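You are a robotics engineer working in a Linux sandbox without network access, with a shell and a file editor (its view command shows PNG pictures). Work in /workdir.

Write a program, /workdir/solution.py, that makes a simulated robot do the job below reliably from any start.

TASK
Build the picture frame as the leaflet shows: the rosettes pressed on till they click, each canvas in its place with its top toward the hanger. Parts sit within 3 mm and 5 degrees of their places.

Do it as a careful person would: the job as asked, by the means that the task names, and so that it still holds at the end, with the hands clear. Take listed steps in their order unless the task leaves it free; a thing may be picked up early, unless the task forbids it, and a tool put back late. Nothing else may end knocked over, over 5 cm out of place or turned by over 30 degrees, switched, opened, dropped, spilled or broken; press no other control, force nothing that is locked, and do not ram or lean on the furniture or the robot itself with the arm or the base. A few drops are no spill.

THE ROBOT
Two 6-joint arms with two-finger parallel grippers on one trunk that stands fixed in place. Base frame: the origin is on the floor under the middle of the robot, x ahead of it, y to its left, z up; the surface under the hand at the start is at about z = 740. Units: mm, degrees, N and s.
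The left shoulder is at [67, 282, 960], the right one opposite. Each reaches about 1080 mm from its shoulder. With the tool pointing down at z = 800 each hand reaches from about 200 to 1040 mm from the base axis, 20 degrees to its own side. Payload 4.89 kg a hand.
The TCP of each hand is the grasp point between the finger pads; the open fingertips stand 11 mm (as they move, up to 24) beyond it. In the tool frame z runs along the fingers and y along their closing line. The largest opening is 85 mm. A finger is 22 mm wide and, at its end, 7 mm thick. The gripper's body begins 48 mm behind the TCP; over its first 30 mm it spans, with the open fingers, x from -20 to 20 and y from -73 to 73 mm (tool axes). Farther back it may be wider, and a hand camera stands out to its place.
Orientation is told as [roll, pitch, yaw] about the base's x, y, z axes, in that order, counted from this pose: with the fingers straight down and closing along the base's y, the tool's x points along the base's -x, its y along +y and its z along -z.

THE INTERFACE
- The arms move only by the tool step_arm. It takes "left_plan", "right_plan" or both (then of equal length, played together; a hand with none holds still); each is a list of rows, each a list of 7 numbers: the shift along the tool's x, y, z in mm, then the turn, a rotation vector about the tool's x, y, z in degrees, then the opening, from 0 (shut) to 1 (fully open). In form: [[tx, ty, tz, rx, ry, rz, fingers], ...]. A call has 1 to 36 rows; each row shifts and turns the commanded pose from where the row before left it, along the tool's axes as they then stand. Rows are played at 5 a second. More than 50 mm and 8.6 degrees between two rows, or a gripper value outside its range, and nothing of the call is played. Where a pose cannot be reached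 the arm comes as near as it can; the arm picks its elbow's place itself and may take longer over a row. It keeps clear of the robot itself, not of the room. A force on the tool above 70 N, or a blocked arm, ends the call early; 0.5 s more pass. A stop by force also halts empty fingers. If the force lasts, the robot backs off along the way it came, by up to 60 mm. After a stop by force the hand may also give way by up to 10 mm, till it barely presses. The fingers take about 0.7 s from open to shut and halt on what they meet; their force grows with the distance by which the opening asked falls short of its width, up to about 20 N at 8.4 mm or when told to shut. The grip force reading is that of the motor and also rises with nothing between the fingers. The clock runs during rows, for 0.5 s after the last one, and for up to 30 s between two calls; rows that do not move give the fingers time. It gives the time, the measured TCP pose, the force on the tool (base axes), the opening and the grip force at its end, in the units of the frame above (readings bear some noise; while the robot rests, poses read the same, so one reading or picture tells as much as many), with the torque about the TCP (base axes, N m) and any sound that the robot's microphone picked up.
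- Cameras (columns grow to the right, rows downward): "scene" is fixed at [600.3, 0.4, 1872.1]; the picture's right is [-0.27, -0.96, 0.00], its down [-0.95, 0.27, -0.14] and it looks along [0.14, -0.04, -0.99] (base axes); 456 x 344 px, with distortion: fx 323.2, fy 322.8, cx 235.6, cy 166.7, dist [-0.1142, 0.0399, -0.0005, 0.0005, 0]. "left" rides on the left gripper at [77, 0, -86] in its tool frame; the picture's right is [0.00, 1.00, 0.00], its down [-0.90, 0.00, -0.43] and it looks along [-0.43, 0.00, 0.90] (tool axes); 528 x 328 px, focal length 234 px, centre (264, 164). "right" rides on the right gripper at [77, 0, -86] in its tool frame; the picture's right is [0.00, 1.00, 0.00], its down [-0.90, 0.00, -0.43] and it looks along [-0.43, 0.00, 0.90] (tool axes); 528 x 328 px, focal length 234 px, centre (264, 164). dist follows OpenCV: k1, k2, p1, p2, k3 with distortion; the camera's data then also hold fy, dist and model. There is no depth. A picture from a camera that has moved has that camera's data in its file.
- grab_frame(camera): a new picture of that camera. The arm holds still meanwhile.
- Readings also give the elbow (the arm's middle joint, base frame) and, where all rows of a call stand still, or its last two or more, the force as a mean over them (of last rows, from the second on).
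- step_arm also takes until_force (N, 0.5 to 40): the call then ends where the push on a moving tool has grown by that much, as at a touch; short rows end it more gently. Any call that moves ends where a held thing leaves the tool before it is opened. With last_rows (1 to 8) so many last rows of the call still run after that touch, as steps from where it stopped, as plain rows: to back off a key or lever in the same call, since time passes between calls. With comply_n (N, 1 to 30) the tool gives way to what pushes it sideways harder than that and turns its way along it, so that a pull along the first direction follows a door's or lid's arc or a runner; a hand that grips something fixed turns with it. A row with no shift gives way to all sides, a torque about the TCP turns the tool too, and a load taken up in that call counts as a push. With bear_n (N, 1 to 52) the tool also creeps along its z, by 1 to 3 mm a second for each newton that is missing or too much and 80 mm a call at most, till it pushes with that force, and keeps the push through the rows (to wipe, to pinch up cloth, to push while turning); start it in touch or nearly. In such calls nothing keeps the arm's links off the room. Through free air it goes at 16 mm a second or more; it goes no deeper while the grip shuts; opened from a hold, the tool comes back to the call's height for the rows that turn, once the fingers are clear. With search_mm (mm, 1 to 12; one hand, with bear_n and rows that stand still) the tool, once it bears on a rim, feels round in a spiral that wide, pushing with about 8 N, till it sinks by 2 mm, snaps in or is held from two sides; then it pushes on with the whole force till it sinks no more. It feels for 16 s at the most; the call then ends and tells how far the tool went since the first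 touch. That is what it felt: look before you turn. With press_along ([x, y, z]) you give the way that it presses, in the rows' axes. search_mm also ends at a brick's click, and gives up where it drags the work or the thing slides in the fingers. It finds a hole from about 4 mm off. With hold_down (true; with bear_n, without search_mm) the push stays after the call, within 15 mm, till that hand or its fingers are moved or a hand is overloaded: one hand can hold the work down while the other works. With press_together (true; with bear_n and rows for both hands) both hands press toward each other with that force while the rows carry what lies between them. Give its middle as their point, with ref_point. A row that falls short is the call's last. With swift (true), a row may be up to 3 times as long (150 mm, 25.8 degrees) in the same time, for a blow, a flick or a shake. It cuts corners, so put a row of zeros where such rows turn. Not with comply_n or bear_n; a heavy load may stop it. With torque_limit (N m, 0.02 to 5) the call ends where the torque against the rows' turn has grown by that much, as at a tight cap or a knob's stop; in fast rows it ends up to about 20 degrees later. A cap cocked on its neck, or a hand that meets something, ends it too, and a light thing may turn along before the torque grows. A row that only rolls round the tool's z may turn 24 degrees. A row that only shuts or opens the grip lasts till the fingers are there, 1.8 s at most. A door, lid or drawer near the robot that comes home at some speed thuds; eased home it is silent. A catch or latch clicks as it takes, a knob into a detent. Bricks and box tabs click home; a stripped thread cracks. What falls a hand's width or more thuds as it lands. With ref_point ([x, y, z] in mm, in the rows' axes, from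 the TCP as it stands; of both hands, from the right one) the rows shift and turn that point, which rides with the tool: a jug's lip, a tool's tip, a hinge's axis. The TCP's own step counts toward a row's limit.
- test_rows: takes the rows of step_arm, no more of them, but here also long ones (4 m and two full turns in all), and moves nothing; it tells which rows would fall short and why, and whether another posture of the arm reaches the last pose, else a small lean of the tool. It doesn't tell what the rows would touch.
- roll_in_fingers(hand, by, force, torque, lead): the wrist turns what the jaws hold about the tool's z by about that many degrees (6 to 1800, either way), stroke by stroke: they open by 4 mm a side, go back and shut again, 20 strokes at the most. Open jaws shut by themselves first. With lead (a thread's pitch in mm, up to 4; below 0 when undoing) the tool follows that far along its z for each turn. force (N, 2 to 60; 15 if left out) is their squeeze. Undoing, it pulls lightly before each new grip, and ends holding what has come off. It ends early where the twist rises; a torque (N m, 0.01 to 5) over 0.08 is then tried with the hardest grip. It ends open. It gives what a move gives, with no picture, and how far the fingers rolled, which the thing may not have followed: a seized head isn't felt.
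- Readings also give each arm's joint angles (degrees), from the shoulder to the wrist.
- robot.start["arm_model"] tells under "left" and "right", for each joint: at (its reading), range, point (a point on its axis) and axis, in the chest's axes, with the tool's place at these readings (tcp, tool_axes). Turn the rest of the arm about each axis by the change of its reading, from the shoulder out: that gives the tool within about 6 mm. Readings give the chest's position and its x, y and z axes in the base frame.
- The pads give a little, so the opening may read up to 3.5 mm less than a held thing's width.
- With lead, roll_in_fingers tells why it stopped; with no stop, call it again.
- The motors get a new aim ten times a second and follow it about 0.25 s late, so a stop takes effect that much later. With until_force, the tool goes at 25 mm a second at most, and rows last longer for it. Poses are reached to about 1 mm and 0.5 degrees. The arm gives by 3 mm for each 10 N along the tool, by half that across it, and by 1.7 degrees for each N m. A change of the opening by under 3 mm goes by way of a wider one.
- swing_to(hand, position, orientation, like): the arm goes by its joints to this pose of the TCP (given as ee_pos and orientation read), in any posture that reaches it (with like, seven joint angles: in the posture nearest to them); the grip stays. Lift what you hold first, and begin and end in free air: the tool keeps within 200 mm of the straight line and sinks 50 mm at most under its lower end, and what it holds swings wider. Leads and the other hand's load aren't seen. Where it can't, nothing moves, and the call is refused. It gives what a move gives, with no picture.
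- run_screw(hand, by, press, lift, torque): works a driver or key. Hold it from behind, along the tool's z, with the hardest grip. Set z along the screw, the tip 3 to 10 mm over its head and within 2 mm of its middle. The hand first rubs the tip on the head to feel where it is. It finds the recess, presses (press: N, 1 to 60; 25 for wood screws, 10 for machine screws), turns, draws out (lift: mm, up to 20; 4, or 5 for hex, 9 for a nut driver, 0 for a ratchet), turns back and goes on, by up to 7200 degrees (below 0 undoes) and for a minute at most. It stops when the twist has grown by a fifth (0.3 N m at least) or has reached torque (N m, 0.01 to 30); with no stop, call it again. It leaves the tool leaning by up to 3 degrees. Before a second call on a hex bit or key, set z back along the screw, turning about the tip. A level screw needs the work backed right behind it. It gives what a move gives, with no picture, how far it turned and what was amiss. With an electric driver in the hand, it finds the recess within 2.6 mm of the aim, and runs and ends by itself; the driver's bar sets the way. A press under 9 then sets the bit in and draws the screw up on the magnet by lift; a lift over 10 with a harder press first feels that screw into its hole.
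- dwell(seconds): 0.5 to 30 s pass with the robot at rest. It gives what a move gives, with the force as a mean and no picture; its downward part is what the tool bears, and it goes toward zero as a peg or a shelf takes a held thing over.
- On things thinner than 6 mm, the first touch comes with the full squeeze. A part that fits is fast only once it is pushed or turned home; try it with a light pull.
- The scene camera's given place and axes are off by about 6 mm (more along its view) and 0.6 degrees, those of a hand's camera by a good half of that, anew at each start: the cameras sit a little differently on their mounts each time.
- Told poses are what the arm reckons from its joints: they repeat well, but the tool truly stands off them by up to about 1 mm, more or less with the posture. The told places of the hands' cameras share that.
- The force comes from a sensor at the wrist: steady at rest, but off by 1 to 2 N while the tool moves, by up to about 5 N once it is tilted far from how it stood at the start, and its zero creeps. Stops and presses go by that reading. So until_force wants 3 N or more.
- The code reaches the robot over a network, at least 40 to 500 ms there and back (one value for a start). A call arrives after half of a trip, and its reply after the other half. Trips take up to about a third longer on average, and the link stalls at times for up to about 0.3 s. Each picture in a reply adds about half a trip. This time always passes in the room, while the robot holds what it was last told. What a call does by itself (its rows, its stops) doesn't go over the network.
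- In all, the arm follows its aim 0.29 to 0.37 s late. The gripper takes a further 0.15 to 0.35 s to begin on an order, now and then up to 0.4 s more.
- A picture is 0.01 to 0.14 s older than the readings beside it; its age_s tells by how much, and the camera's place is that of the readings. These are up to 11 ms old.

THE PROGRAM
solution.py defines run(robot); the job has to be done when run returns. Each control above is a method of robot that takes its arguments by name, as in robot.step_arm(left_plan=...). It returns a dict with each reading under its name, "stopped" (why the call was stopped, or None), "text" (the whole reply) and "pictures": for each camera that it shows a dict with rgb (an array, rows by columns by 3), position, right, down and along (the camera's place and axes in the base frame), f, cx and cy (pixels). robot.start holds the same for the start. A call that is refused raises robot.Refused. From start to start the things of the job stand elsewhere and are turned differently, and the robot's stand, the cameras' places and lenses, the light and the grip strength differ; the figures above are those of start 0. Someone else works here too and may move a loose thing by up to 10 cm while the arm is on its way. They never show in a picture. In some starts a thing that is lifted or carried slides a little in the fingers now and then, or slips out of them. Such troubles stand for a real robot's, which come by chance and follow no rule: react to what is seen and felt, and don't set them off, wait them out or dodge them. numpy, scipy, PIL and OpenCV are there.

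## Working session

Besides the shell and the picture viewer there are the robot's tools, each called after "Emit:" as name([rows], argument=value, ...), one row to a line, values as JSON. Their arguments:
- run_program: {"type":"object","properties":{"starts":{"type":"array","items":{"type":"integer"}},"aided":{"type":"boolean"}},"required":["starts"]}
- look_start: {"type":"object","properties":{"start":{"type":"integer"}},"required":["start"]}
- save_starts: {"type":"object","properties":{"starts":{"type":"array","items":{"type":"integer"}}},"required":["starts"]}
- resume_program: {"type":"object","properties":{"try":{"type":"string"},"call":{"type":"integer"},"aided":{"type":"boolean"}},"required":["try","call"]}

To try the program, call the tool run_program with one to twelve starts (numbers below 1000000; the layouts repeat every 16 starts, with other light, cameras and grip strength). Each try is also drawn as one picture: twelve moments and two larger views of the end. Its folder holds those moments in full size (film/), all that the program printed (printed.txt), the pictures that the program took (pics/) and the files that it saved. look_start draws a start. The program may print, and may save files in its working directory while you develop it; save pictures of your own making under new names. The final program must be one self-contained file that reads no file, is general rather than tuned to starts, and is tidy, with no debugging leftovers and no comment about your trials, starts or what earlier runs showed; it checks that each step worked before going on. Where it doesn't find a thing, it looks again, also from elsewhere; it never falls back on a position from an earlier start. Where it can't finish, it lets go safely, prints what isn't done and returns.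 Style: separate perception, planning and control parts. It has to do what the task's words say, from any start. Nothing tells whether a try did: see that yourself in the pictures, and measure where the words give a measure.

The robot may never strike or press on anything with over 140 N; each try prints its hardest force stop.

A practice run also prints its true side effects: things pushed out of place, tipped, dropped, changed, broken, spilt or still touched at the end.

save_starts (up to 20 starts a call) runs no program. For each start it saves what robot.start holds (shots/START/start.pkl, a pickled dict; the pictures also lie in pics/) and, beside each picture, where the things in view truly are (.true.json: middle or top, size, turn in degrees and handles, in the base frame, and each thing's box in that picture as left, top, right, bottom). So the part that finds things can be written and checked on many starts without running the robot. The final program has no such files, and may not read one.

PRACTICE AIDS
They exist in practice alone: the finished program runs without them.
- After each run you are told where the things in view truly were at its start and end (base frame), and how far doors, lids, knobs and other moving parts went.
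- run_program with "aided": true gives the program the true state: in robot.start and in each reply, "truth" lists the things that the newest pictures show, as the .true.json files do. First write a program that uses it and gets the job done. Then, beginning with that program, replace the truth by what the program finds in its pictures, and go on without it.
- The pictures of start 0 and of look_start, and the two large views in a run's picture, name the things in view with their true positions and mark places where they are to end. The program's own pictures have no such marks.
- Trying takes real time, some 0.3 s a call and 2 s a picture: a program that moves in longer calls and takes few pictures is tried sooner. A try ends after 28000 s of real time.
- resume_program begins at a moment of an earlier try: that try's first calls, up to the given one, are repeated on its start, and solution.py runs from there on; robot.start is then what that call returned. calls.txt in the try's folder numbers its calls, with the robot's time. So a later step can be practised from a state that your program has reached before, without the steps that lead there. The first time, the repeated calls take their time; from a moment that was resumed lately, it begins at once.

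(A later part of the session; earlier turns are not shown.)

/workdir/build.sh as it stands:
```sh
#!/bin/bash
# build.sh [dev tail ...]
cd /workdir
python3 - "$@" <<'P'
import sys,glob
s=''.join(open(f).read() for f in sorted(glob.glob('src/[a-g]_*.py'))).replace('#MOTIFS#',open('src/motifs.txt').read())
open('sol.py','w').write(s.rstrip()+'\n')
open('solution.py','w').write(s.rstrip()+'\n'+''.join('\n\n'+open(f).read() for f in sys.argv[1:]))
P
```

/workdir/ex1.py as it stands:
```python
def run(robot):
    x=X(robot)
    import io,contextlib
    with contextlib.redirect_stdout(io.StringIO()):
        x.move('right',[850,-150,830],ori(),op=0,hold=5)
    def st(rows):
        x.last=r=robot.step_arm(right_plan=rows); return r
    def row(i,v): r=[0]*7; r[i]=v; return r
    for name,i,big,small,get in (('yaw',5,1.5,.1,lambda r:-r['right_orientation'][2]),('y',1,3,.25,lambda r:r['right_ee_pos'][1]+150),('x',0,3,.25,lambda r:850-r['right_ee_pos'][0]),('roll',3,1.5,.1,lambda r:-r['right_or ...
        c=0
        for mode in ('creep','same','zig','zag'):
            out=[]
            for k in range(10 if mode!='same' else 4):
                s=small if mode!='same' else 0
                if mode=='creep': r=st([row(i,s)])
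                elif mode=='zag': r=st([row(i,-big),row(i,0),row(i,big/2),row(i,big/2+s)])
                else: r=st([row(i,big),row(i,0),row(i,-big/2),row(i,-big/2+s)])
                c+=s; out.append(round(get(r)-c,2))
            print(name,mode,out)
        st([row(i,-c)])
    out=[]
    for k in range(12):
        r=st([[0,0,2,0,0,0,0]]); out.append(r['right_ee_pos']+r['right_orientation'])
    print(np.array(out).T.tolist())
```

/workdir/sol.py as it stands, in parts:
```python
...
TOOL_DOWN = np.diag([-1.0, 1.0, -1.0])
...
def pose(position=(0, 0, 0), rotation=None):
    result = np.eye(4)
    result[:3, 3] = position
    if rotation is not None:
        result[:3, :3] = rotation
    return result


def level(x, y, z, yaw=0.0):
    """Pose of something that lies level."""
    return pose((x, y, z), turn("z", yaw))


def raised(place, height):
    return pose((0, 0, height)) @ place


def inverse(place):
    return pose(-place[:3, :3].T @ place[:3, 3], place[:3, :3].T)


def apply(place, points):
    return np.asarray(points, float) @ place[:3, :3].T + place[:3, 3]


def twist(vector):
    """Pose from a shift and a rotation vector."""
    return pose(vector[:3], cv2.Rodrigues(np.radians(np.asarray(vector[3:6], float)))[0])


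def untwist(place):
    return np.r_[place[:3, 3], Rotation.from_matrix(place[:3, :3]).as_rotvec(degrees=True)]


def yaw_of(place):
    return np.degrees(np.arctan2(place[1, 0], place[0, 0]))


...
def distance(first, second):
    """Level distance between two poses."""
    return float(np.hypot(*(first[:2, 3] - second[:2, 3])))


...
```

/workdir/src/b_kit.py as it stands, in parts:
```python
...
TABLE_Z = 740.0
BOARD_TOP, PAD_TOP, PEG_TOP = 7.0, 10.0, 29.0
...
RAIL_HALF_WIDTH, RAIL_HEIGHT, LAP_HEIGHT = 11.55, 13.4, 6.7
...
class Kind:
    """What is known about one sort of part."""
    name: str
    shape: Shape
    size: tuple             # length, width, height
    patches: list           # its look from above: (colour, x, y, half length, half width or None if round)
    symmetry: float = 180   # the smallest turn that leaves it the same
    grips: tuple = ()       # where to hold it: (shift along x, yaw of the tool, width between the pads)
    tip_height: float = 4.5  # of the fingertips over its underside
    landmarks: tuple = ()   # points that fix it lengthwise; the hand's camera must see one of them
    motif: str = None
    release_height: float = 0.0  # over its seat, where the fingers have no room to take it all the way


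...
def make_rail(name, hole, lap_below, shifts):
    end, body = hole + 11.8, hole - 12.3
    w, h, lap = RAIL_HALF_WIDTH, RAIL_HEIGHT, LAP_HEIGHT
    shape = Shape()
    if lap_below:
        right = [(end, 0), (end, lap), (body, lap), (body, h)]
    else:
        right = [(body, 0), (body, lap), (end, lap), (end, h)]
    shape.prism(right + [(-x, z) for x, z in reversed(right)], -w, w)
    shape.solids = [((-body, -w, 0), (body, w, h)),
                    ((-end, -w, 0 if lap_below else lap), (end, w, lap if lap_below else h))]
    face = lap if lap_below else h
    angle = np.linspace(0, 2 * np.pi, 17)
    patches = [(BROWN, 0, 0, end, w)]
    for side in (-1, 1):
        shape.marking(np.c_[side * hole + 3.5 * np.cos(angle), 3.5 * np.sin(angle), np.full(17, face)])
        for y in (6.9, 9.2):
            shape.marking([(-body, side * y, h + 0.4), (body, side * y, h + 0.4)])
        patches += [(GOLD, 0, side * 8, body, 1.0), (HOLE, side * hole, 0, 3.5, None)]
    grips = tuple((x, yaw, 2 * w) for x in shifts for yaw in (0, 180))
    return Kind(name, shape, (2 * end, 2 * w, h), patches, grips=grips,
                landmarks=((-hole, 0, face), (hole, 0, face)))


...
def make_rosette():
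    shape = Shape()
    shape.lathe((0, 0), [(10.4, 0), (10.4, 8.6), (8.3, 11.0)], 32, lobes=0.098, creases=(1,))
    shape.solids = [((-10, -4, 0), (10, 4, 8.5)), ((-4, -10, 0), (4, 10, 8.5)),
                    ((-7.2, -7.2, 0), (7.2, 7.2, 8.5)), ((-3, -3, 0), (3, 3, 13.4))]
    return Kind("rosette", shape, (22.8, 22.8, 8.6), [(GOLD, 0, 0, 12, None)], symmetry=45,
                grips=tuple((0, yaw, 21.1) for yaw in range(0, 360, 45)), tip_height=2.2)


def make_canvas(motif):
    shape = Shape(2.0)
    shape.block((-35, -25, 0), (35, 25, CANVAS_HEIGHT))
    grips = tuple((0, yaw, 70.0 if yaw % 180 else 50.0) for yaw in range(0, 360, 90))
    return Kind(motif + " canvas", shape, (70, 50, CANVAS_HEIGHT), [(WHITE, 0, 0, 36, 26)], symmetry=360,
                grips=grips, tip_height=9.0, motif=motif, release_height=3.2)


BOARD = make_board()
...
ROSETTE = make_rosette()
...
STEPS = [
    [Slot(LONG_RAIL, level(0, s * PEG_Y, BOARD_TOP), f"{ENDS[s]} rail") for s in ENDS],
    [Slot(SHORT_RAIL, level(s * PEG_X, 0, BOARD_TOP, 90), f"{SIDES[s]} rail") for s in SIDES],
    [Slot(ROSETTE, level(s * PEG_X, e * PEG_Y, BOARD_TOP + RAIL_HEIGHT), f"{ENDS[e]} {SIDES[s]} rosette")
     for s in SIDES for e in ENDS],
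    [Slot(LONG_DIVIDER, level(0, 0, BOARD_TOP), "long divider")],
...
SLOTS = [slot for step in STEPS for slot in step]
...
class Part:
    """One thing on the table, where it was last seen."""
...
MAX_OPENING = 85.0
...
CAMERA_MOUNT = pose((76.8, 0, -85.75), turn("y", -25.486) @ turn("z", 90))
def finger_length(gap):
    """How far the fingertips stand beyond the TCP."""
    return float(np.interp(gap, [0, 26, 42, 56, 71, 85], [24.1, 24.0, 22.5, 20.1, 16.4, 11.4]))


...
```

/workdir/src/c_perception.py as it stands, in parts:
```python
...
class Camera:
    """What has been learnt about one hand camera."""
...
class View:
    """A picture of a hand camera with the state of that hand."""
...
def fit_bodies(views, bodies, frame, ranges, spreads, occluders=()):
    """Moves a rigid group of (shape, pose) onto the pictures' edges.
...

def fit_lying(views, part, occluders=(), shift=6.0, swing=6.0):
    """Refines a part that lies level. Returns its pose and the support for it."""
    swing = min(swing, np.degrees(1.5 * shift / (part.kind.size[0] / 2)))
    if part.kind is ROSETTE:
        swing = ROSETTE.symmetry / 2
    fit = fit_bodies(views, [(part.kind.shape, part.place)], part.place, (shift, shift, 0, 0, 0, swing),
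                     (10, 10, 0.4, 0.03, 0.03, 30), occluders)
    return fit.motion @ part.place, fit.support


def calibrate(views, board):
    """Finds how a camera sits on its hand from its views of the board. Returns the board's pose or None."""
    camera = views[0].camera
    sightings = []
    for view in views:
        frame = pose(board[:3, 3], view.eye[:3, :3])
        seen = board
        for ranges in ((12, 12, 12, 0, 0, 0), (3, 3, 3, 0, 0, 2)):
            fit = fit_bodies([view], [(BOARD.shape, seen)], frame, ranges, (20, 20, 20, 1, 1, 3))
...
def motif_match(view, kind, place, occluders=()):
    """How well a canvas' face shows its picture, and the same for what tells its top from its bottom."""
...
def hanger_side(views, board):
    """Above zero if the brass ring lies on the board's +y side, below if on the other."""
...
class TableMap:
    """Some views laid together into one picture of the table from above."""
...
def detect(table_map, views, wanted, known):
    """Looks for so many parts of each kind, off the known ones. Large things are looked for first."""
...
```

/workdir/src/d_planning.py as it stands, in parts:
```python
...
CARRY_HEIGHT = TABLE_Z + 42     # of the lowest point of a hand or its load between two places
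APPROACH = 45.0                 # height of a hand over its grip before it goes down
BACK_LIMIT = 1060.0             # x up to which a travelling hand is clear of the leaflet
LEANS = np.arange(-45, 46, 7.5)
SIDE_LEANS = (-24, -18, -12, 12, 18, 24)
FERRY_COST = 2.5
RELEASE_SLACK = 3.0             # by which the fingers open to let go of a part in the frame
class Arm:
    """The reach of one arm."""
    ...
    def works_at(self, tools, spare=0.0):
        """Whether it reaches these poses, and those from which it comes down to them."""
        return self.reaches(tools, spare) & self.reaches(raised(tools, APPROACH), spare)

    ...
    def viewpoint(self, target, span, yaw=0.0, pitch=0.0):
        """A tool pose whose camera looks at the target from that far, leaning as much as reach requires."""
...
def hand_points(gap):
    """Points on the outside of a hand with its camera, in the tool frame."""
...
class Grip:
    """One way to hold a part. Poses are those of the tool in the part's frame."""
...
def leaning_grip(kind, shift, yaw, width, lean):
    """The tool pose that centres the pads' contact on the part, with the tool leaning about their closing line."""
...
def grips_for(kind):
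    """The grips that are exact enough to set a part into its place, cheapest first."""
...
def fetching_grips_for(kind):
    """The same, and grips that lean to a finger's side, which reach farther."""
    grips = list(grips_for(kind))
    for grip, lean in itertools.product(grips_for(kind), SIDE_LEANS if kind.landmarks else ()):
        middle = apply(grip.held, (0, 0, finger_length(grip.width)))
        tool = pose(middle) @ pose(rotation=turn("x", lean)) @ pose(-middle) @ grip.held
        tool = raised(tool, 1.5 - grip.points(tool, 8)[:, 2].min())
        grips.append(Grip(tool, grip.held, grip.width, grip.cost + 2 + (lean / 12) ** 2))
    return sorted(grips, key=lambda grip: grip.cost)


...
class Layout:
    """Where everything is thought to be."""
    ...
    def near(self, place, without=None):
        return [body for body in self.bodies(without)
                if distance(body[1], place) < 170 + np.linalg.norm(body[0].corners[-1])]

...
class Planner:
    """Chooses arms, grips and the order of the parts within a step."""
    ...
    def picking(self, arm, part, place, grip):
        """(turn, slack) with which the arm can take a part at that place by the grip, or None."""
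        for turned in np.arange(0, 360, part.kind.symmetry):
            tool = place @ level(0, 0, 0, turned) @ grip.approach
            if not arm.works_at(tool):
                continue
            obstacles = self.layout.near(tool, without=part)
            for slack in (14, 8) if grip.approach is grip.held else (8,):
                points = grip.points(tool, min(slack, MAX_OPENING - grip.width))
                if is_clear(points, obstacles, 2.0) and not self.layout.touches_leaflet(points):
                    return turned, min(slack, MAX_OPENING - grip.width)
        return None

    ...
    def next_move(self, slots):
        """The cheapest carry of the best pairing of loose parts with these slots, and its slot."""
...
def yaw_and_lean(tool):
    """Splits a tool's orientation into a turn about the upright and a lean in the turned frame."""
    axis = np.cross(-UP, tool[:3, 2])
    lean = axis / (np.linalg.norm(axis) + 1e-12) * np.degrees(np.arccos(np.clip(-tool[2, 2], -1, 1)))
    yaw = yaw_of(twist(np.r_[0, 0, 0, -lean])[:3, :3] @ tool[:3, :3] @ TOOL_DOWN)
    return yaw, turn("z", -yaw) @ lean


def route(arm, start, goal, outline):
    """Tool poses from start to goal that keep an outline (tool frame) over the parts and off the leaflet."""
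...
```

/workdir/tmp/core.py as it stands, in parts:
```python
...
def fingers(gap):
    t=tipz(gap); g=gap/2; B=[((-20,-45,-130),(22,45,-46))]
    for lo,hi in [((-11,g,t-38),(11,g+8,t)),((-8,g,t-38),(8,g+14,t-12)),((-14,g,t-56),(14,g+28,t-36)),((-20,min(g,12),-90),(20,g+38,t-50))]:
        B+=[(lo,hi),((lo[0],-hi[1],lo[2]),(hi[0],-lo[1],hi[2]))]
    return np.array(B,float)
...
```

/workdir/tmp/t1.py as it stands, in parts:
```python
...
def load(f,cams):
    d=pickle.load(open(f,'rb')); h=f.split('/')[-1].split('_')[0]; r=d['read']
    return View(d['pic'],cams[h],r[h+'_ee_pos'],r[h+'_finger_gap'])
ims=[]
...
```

```bash
cd /workdir && python3 - <<'P'
s=open('src/b_kit.py').read()
s=s.replace("""    release_height: float = 0.0  # over its seat, where the fingers have no room to take it all the way
""","""    entry_height: float = RAIL_HEIGHT  # over its seat, from where it may touch pegs or walls
    release_height: float = 0.0  # over its seat, where the fingers have no room to take it all the way
""")
s=s.replace("""patches, grips=grips,
                landmarks=((-hole, 0, face), (hole, 0, face)))""","""patches, grips=grips,
                landmarks=((-hole, 0, face), (hole, 0, face)), entry_height=PEG_TOP - BOARD_TOP - (face - lap))""")
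s=s.replace("for yaw in range(0, 360, 45)), tip_height=2.2)","for yaw in range(0, 360, 45)), tip_height=2.2,\n                entry_height=PEG_TOP - BOARD_TOP - RAIL_HEIGHT)")
s=s.replace("motif=motif, release_height=3.2)","motif=motif, entry_height=BOARD_TOP + RAIL_HEIGHT - PAD_TOP,\n                release_height=3.2)")
open('src/b_kit.py','w').write(s)

s=open('src/c_perception.py').read()
s=s.replace('''def calibrate(views, board):''','''def fit_held(view, kind, held, grip_point):
    """Refines the pose of a part in the tool frame. It can only have slid and swung between the pads."""
    place = view.tool @ held
    closing = view.tool[:3, 1]
    along = np.cross(closing, place[:3, 2])
    along /= np.linalg.norm(along)
    frame = pose(apply(view.tool, grip_point), np.c_[along, closing, np.cross(along, closing)])
    swing = min(12.0, np.degrees(16 / kind.size[0]))
    fit = fit_bodies([view], [(kind.shape, place)], frame, (6, 0, 5, 0, swing, 0),
                     (5, 0.7, 2, 0.5, 2, 5 if kind is ROSETTE else 0.7))
    return inverse(view.tool) @ fit.motion @ place, fit.support


def fit_board(views, board, occluders, shift=4.0):
    """Refines the board's pose by the edges that the occluders leave in sight."""
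    frame = pose(np.r_[np.mean([view.tool[:2, 3] for view in views], 0), TABLE_Z])
    fit = fit_bodies(views, [(BOARD.shape, board)], frame, (shift, shift, 0, 0, 0, shift / 3),
                     (4, 4, 0.7, 0.1, 0.1, 2), occluders)
    return fit.motion @ board, fit.support


def fit_fitted(views, kind, place, occluders):
    """Refines a part that should lie in its slot, but may have come to rest askew."""
    swing = ROSETTE.symmetry / 2 if kind is ROSETTE else np.degrees(5 / kind.size[0])
    fit = fit_bodies(views, [(kind.shape, place)], place, (3, 3, 3, 0, 0, swing), (3, 3, 2, 1, 1.4, 30), occluders)
    return fit.motion @ place, fit.support


def calibrate(views, board):''')
open('src/c_perception.py','w').write(s)

s=open('src/d_planning.py').read()
s=s.replace("LEANS = np.arange(-45, 46, 7.5)\n","LEANS = np.arange(-45, 46, 7.5)\nSTEEP_LEANS = (-45, -50, -55)\n")
s=s.replace('''    grips = list(grips_for(kind))
    for grip, lean in''','''    grips = list(grips_for(kind))
    for (shift, yaw, width), lean, skew in itertools.product(kind.grips, STEEP_LEANS, (0, 22.5)):
        tool = leaning_grip(kind, shift, yaw + skew, width, lean)
        if kind is ROSETTE or not skew:
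            grips.append(Grip(tool, tool, width, 1 + (lean / 28) ** 2 + (shift / 70) ** 2))
    for grip, lean in''')
s=s.replace('"""The same, and grips that lean to a finger\'s side, which reach farther."""','"""The same, and grips that reach farther: leaning steeply, or to a finger\'s side."""')
s=s.replace("if not arm.works_at(tool):\n                continue","if not arm.works_at(tool, spare=-5 * (grip.cost > 3.5)):\n                continue")
open('src/d_planning.py','w').write(s)
P
cat > src/e_control.py <<'EOF'
# ======================================================================================
# Control
# ======================================================================================

class Setback(Exception):
    """A step did not work, but the job can go on after a fresh look."""


@dataclass
class Load:
    """What a hand holds."""
    kind: Kind
    held: np.ndarray    # its pose in the tool frame
    width: float

    @property
    def grip_point(self):
        return np.array([0, 0, finger_length(self.width) - 4])


class Hand:
    """Moves one arm and takes the pictures of its camera."""
    ROWS_PER_CALL = 36
    WIGGLE = np.array([0.0, 0.0, 0.0, 1.0, 1.0, 1.2])

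    def __init__(self, robot, name):
        self.robot, self.name = robot, name
        self.arm = Arm(name, robot.start)
        self.camera = Camera(CAMERA_MOUNT)
        self.reading = robot.start
        self.opening = MAX_OPENING
        self.load = None

    @property
    def tool(self):
        angles = Rotation.from_euler("xyz", self.reading[self.name + "_orientation"], degrees=True)
        return pose(self.reading[self.name + "_ee_pos"], angles.as_matrix() @ TOOL_DOWN)

    @property
    def gap(self):
        return self.reading[self.name + "_finger_gap"]

    @property
    def force(self):
        return np.array(self.reading[self.name + "_force"])

    @property
    def outline(self):
        """Points round the hand and its load, in the tool frame."""
        if self.load is None:
            return hand_points(round(self.opening))
        return np.vstack([hand_points(self.load.width), apply(self.load.held, self.load.kind.shape.corners)])

    @property
    def is_holding(self):
        return self.load is not None and -4 < self.gap - self.load.width < 3

    def look(self):
        picture = self.robot.grab_frame(camera=self.name)["pictures"][self.name]
        return View(picture, self.camera, self.tool[:3, 3], self.load.width if self.is_holding else self.gap)

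    def play(self, rows, **options):
        """Plays rows of shifts and turns. Returns why they were stopped, or None."""
        plan = [[*map(float, row), self.opening / MAX_OPENING] for row in rows]
        for first in range(0, len(plan), self.ROWS_PER_CALL):
            rows_of_call = {self.name + "_plan": plan[first:first + self.ROWS_PER_CALL]}
            self.reading = self.robot.step_arm(**rows_of_call, **options)
            if self.reading["stopped"]:
                break
        return self.reading["stopped"]

    def follow(self, tools, stride=35.0, swing=7.0, **options):
        """Goes through the poses in rows of at most stride mm and swing degrees."""
        rows, last = [], self.tool
        for tool in tools:
            way = untwist(inverse(last) @ tool)
            count = int(np.ceil(max(np.linalg.norm(way[:3]) / stride, np.linalg.norm(way[3:]) / swing) - 1e-3))
            stops = [twist(way * i / max(count, 1)) for i in range(count + 1)]
            rows += [untwist(inverse(a) @ b) for a, b in zip(stops, stops[1:])]
            last = tool if count else last
        return self.play(rows + [np.zeros(6)], **options)

    def travel(self, goal, opening=None):
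        """Goes to a pose over the parts. The fingers take the new opening on the way."""
        if opening is not None:
            self.opening = opening
        stopped = self.follow(route(self.arm, self.tool, goal, self.outline))
        if stopped:
            raise Setback(f"the {self.name} arm was stopped: {stopped}")

    def rise(self, height=None):
        """Goes straight up, by that much or to where it is over the parts."""
        if height is None:
            height = max(0, CARRY_HEIGHT - apply(self.tool, self.outline)[:, 2].min())
        return self.follow([raised(self.tool, min(height, 6)), raised(self.tool, height)], stride=12)

    def set_opening(self, opening):
        self.opening = float(np.clip(opening, 0, MAX_OPENING))
        self.play([np.zeros(6)])

    def miss(self, goal):
        """How far the corners of the load stand, sideways, from where they would at the goal."""
        corners = apply(self.load.held, self.load.kind.shape.corners)
        return np.linalg.norm((apply(self.tool, corners) - apply(goal, corners))[:, :2], axis=1).max()

    def settle(self, goal, tolerance):
        """Works the tool onto a pose. Each try loosens the joints, which stick, and ends with a move down."""
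        for attempt in range(6):
            if self.miss(goal) < tolerance * (1 + attempt / 8) and abs(self.tool[2, 3] - goal[2, 3]) < 1.2:
                return
            aim = self.tool @ twist(untwist(inverse(self.tool) @ goal) * (0.7 if attempt else 1))
            self.follow([raised(aim, 4) @ twist(self.WIGGLE), raised(aim, 2.7), raised(aim, 1.3), aim])


EOF
cat > src/f_job.py <<'EOF'
# ======================================================================================
# The job
# ======================================================================================

SURVEY_TARGETS = ((790, 430), (790, 130), (980, 130), (980, 430))
CALIBRATION_VIEWS = ((220, 0, 0), (160, 50, 0), (160, 95, 0), (160, 135, 0), (160, 0, -30), (160, -45, 0),
                     (160, -90, -25), (160, -135, 0))
GOOD_SUPPORT = 0.5


class Job:
    """Looks, plans and carries until the frame is built."""

    def __init__(self, robot):
        self.hands = {name: Hand(robot, name) for name in ("left", "right")}
        self.layout = self.planner = None

    def use(self, name):
        """Returns a hand, with the other one out of its way."""
        for hand in self.hands.values():
            if hand.name != name and distance(hand.tool, hand.arm.rest) > 20:
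                hand.travel(hand.arm.rest, MAX_OPENING)
        return self.hands[name]

    # ---- looking round -----------------------------------------------------------------

    def views_from(self, hand, viewpoints):
        views = []
        for tool in viewpoints:
            if tool is not None:
                hand.travel(tool, MAX_OPENING)
                views.append(hand.look())
        return views

    def survey(self):
        """Pictures of the whole table."""
        views = []
        for name in self.hands:
            hand = self.use(name)
            targets = [np.array([x, y * hand.arm.side, TABLE_Z]) for x, y in SURVEY_TARGETS]
            views += self.views_from(hand, [hand.arm.viewpoint(target, 345) for target in targets])
        return views

    def calibrate(self, name, board):
        hand = self.use(name)
        side = hand.arm.side
        target = board[:3, 3] + (-30, 50 * side, 0)
        views = self.views_from(hand, [hand.arm.viewpoint(target, span, yaw * side, pitch)
                                       for span, yaw, pitch in CALIBRATION_VIEWS])
        return calibrate(views, board), views

    def get_ready(self):
        views = self.survey()
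        board = detect(TableMap(views), views, {BOARD: 1}, [])[0].place
        close_views = []
        for name in ("right", "left"):
            board, more = self.calibrate(name, board)
            close_views += more
        if hanger_side(close_views, board) < 0:
            board = board @ level(0, 0, 0, 180)
        self.layout = Layout(board, TableMap(views))
        self.planner = Planner([hand.arm for hand in self.hands.values()], self.layout)
        wanted = {slot.kind: sum(other.kind is slot.kind for other in SLOTS) for slot in SLOTS}
        self.layout.loose = detect(self.layout.table_map, views, wanted, [Part(BOARD, board)])

    # ---- one carry ---------------------------------------------------------------------

    def pick(self, hand, move):
        part, grip = move.part, move.grip
        hand.travel(raised(move.source @ grip.approach, APPROACH), grip.width + move.slack)
        view = hand.look()
        place, support = fit_lying([view], part, self.layout.near(part.place, without=part))
        if support < GOOD_SUPPORT:
            raise Setback(f"the {part.kind.name} is not where it was")
        if part.kind.motif and motif_match(view, part.kind, place)[1] < 0:
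            part.place = place @ level(0, 0, 0, 180)
            raise Setback(f"the {part.kind.name} lies the other way up")
        part.place = place
        goal = move.source @ grip.approach
        hand.travel(raised(goal, APPROACH))
        hand.follow([raised(goal, 25), goal], stride=5, until_force=8)
        if abs(hand.tool[2, 3] - goal[2, 3]) > 2.5:
            hand.rise()
            raise Setback(f"the fingers met something over the {part.kind.name}")
        hand.set_opening(0)
        held = inverse(hand.tool @ inverse(grip.approach) @ grip.held) @ move.source
        held[1, 3] = inverse(grip.held)[1, 3]
        hand.load = Load(part.kind, pose(held[:3, 3], inverse(grip.held)[:3, :3]), grip.width)
        if not hand.is_holding:
            self.let_go(hand, move.slack)
            raise Setback(f"the fingers missed the {part.kind.name}")
        self.layout.loose.remove(part)
        hand.rise()

    def let_go(self, hand, slack):
        hand.set_opening(hand.load.width + slack)
        hand.load = None
        hand.rise()

    def sight_load(self, hand):
        """Looks how the load sits in the fingers."""
        view, load = hand.look(), hand.load
        held, support = fit_held(view, load.kind, load.held, load.grip_point)
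        if not hand.is_holding:
            raise Setback(f"the {load.kind.name} has left the fingers")
        if support > 0.35:
            load.held = held
        return view

    def sight_board(self, view, occluders):
        layout = self.layout
        board, support = fit_board([view], layout.board, layout.frame()[1:] + occluders)
        if support < 0.35:
            raise Setback("the board is not where it was")
        layout.board = board

    def aim_at_slot(self, hand, slot):
        """The tool pose that seats the load, from one picture of both the load and the board."""
        view = self.sight_load(hand)
        self.sight_board(view, [(slot.kind.shape, view.tool @ hand.load.held)])
        return self.layout.seat(slot) @ inverse(hand.load.held)

    def put_down(self, hand, spot):
        """Sets the load on the table."""
        kind = hand.load.kind
        hand.travel(raised(spot, CARRY_HEIGHT - TABLE_Z) @ inverse(hand.load.held))
        self.sight_load(hand)
        goal = spot @ inverse(hand.load.held)
        hand.follow([raised(goal, 30)])
        hand.follow([raised(goal, 6)], stride=5, until_force=6)
        hand.follow([raised(goal, -1.5)], stride=1.5, until_force=4)
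        self.layout.loose.append(Part(kind, spot))
        self.let_go(hand, 8)

    def insert(self, hand, slot):
        kind = slot.kind
        seat = self.layout.seat(slot)
        hand.travel(raised(seat, CARRY_HEIGHT - seat[2, 3]) @ inverse(hand.load.held))
        goal = self.aim_at_slot(hand, slot)
        for _ in range(3):
            hand.follow([raised(goal, kind.entry_height + 3)], stride=8)
            goal = self.aim_at_slot(hand, slot)
            hand.settle(raised(goal, kind.entry_height + 3), 0.4)
            depth = kind.release_height or -1.5
            descent = hand.tool[2, 3] - goal[2, 3] - depth
            hand.follow([raised(hand.tool, -descent)], stride=1.5, until_force=5)
            self.sight_load(hand)
            heights = apply(hand.tool @ hand.load.held, kind.shape.corners[::2])[:, 2] - seat[2, 3]
            if kind is ROSETTE or heights.max() < kind.release_height + 2:
                break
        if kind is ROSETTE:
            hand.follow([raised(hand.tool, -10)], stride=1.0, until_force=25)
        self.let_go(hand, RELEASE_SLACK if kind.motif else 8)
        self.verify(hand, slot)

    def verify(self, hand, slot):
        view, layout = hand.look(), self.layout
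        layout.fitted[slot] = slot.seat
        self.sight_board(view, [])
        place, support = fit_fitted([view], slot.kind, layout.seat(slot), layout.frame(without=slot))
        layout.fitted[slot] = inverse(layout.board) @ place

    def carry(self, move):
        hand = self.use(move.arm.name)
        self.pick(hand, move)
        if move.slot:
            self.insert(hand, move.slot)
        else:
            self.put_down(hand, move.target)

    def build(self):
        for step in STEPS:
            for _ in range(3 * len(step)):
                slots = [slot for slot in step if slot not in self.layout.fitted]
                if not slots:
                    break
                move, slot = self.planner.next_move(slots)
                try:
                    self.carry(move)
                except Setback as setback:
                    print(setback)
                    if any(hand.load for hand in self.hands.values()):
                        return


def run(robot):
    job = Job(robot)
    job.get_ready()
    job.build()
    job.use(None)
EOF
cat > src/dev.py <<'EOF'
# ---- development aids (not part of the final program) ----
import pickle, time, os, sys, traceback
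np.set_printoptions(precision=2, suppress=True, linewidth=220)
DEV = dict(n=0, calls=0, log=[], views=[], t0=time.time())
def _log(*a):
    DEV['log'].append(f"[{DEV['calls']}] " + ' '.join(str(x) for x in a))
def _mv(a, b):
    return untwist(inverse(a) @ b)
def _wrap(owner, name, after=None, before=None):
    old = owner[name] if isinstance(owner, dict) else getattr(owner, name)
    def new(*a, **k):
        s = before(*a, **k) if before else None
        r = old(*a, **k)
        if after: after(r, s, *a, **k)
        return r
    if isinstance(owner, dict): owner[name] = new
    else: setattr(owner, name, new)
class _Robot:
    def __init__(s, r): s.r = r; s.start = r.start; s.Refused = r.Refused
    def grab_frame(s, **k):
        DEV['calls'] += 1; return s.r.grab_frame(**k)
    def step_arm(s, **k):
        DEV['calls'] += 1; r = s.r.step_arm(**k)
        h = 'left' if 'left_plan' in k else 'right'
        opt = {a: b for a, b in k.items() if 'plan' not in a}
        extra = [l for l in r['text'].split('\n') if not any(l.startswith(p) for p in ('left_', 'right_', 'clock', 'chest'))]
        _log('   step', h, len(k[h + '_plan']), opt or '', 't', r['clock'], r[h + '_ee_pos'], r[h + '_orientation'], 'F', r[h + '_force'], 'gap', r[h + '_finger_gap'], ' | '.join(extra)[:300])
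        return r
def _look(v, s, hand):
    v.n = DEV['n']; DEV['n'] += 1
    DEV['views'].append(dict(n=v.n, call=DEV['calls'], hand=hand.name, rgb=v.rgb, tool=v.tool, gap=v.gap, focal=v.focal, centre=v.centre, mount=hand.camera.mount, bleed=hand.camera.bleed, table=hand.camera.table_colour, fits=[]))
    _log('   look', v.n)
_wrap(Hand, 'look', _look)
_KINDS = {k.name: k for k in [BOARD] + [s.kind for s in SLOTS]}
_SHAPES = {id(k.shape): k.name for k in _KINDS.values()}
def _note(views, what, kind, before, after, support, occ=()):
    for v in views:
        DEV['views'][v.n]['fits'].append(dict(what=what, kind=kind.name, before=before, after=after, support=support, occ=[(_SHAPES[id(s)], p) for s, p in occ]))
    _log('  ', what, kind.name, [v.n for v in views], f'sup {support:.2f}', 'moved', _mv(before, after), 'at', after[:3, 3], f'{yaw_of(after):.1f}')
G = globals()
_wrap(G, 'fit_lying', lambda r, s, views, part, occluders=(), **k: _note(views, 'lying', part.kind, part.place, r[0], r[1], occluders))
_wrap(G, 'fit_held', lambda r, s, view, kind, held, *a, **k: _note([view], 'held', kind, view.tool @ held, view.tool @ r[0], r[1]))
_wrap(G, 'fit_board', lambda r, s, views, board, occ, *a, **k: _note(views, 'board', BOARD, board, r[0], r[1], occ))
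_wrap(G, 'fit_fitted', lambda r, s, views, kind, place, occ, *a, **k: _note(views, 'fitted', kind, place, r[0], r[1], occ))
_wrap(G, 'calibrate', lambda r, s, views, board: _log('calibrate', len(views), None if r is None else (r[:3, 3], yaw_of(r)), _mv(CAMERA_MOUNT, views[0].camera.mount), views[0].camera.bleed))
_wrap(G, 'detect', lambda r, s, *a, **k: _log('detect', [(p.kind.name, p.place[:2, 3].round().tolist(), round(yaw_of(p.place)), round(float(p.score), 2)) for p in r]))
_wrap(Hand, 'miss', lambda r, s, hand, goal: _log(f'   miss {r:.2f}', (hand.tool[:3, 3] - goal[:3, 3]), _mv(goal, hand.tool)[3:]))
def _gs(g):
    y, l = yaw_and_lean(g.approach); return f"x{apply(g.held,(0,0,24))[0]:.0f} yaw{y:.0f} lean{l[1]:.0f} side{l[0]:.0f} w{g.width:.0f}"
def _state(job):
    L = job.layout
    return dict(cams={n: (h.camera.mount, h.camera.bleed, h.camera.table_colour, h.opening) for n, h in job.hands.items()}, board=L.board,
                loose=[(p.kind.name, p.place) for p in L.loose], fitted={SLOTS.index(s): p for s, p in L.fitted.items()})
def _carry(job, move, *a, **k):
    DEV.setdefault('states', {})[DEV['calls']] = _state(job); DEV['map'] = (job.layout.table_map.top, job.layout.table_map.leaflet)
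    _log('CARRY', move.part.kind.name, move.part.place[:2, 3], move.arm.name, _gs(move.grip), 'slack', move.slack, '->', move.slot.label if move.slot else ('spot', move.target[:2, 3], round(yaw_of(move.target))), f'cost {move.cost:.2f} real {time.time()-DEV["t0"]:.0f}s')
_wrap(Job, 'carry', None, _carry)
_old_init = Setback.__init__
def _sb(self, *a): _old_init(self, *a); _log('SETBACK', *a)
Setback.__init__ = _sb
_run = run
def run(robot):
    try:
        _run(_Robot(robot))
    except Exception:
        _log(traceback.format_exc()); print(traceback.format_exc()[-700:])
    finally:
        open('log.txt', 'w').write('\n'.join(DEV['log']) + '\n')
        pickle.dump({k: DEV.get(k) for k in ('views', 'states', 'map')}, open('dev.pkl', 'wb'))
        print('calls', DEV['calls'], 'views', DEV['n'], f'real {time.time()-DEV["t0"]:.0f}s')
EOF
./build.sh src/dev.py && python3 -c "import solution" && python3 tmp/t2.py 1
```

```text
1 6s LR:lx-28/l-15 LR:lx4/l-22 SR:rx0/l0 SR:rx3/l-15 R:lx0/l0 *R:rx8/l-45 R:rx0/l0 (ros x0/l0) (ros x0/l0) LD:rx88/l37 SD:rx-21/l0 SD:rx-21/l0 hil:lx0/l0 pop:lx0/l0 har:lx0/l0 pal:lx2/l-7 cat:lx0/l0 sun:lx0/l-15/w70
```

```bash
cd /workdir && ls -la src && wc -l solution.py && tail -5 solution.py
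```

```text
total 104
drwxr-xr-x 2 agent agent  4096 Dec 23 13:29 .
drwxr-xr-x 8 agent agent  4096 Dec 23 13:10 ..
-rw-r--r-- 1 agent agent  6230 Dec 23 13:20 a_geometry.py
-rw-r--r-- 1 agent agent  8888 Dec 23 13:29 b_kit.py
-rw-r--r-- 1 agent agent 25429 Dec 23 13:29 c_perception.py
-rw-r--r-- 1 agent agent 16288 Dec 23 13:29 d_planning.py
-rw-r--r-- 1 agent agent  4739 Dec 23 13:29 dev.py
-rw-r--r-- 1 agent agent  4796 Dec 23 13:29 e_control.py
-rw-r--r-- 1 agent agent  8077 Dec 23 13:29 f_job.py
-rw-r--r-- 1 agent agent  4680 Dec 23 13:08 motifs.txt
1601 solution.py
        _log(traceback.format_exc()); print(traceback.format_exc()[-700:])
    finally:
        open('log.txt', 'w').write('\n'.join(DEV['log']) + '\n')
        pickle.dump({k: DEV.get(k) for k in ('views', 'states', 'map')}, open('dev.pkl', 'wb'))
        print('calls', DEV['calls'], 'views', DEV['n'], f'real {time.time()-DEV["t0"]:.0f}s')
```

Emit:
run_program(starts=[9])

```text
start 9: the program ran to its end; ended at 615 s after 341 calls; force stops 1, the hardest at 71 N; side effects: none; picture: runs/008_start9/film.png
truly, at the start (base frame, mm): backing board middle [853.0, 56.0, 754.0], turned -90.0 degrees; long frame rail middle [650.0, 17.0, 747.0], turned 78.0 degrees; short frame rail middle [753.0, -433.0, 747.0], turned 136.0 degrees; long frame rail middle [729.0, 43.0, 747.0], turned -88.0 degrees; short frame rail middle [939.0, -177.0, 747.0], turned 8.0 degrees; long divider middle [918.0, -115.0, 746.0], turned -177.0 degrees; short divider middle [837.0, -317.0, 746.0], turned 4.0 degrees; short divider middle [681.0, -297.0, 746.0], turned -1.0 degrees; small hill canvas middle [824.0, 299.0, 749.0], turned 41.0 degrees; small palm canvas middle [678.0, 239.0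, 749.0], turned -100.0 degrees; small sunflower canvas middle [698.0, 377.0, 749.0], turned -55.0 degrees; small harbour canvas middle [973.0, 246.0, 749.0], turned -160.0 degrees; small cat canvas middle [993.0, 397.0, 749.0], turned -141.0 degrees; small poppy canvas middle [759.0, 494.0, 749.0], turned -123.0 degrees; corner rosette middle [819.0, -200.0, 747.0], turned -41.0 degrees; corner rosette middle [930.0, -315.0, 747.0], turned 167.0 degrees
truly, at the end (base frame, mm): backing board middle [854.0, 55.0, 754.0], turned -90.0 degrees; long frame rail middle [899.0, 95.0, 763.0], turned -92.0 degrees; short frame rail middle [843.0, -73.0, 755.0], turned 0.0 degrees; long frame rail middle [776.0, 55.0, 755.0], turned 90.0 degrees; short frame rail middle [828.0, 173.0, 771.0], turned 7.0 degrees; long divider middle [837.0, 53.0, 769.0], turned -88.0 degrees; short divider middle [840.0, 8.0, 772.0], turned -21.0 degrees; short divider middle [736.0, -286.0, 746.0], turned -1.0 degrees; small hill canvas middle [869.0, 145.0, 787.0], turned -92.0 degrees; small palm canvas middle [678.0, 239.0, 749.0], turned -100.0 degrees; small sunflower canvas middle [698.0, 377.0, 749.0], turned -55.0 degrees; small harbour canvas middle [976.0, 251.0, 749.0], turned -161.0 degrees; small cat canvas middle [993.0, 397.0, 749.0], turned -141.0 degrees; small poppy canvas middle [759.0, 494.0, 749.0], turned -123.0 degrees; corner rosette middle [775.0, -72.0, 769.0], turned -135.0 degrees; corner rosette middle [914.0, -71.0, 773.0], turned 92.0 degrees
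the fingers missed the short divider
the short divider is not where it was
the short divider is not where it was
the short divider is not where it was
the short divider is not where it was
the board is not where it was
Traceback (most recent call last):
  File "solution.py", line 1595, in run
    _run(_Robot(robot))
    ~~~~^^^^^^^^^^^^^^^
  File "solution.py", line 1529, in run
    job.use(None)
    ~~~~~~~^^^^^^
  File "solution.py", line 1362, in use
    return self.hands[name]
           ~~~~~~~~~~^^^^^^
KeyError: None

calls 341 views 97 real 880s
```

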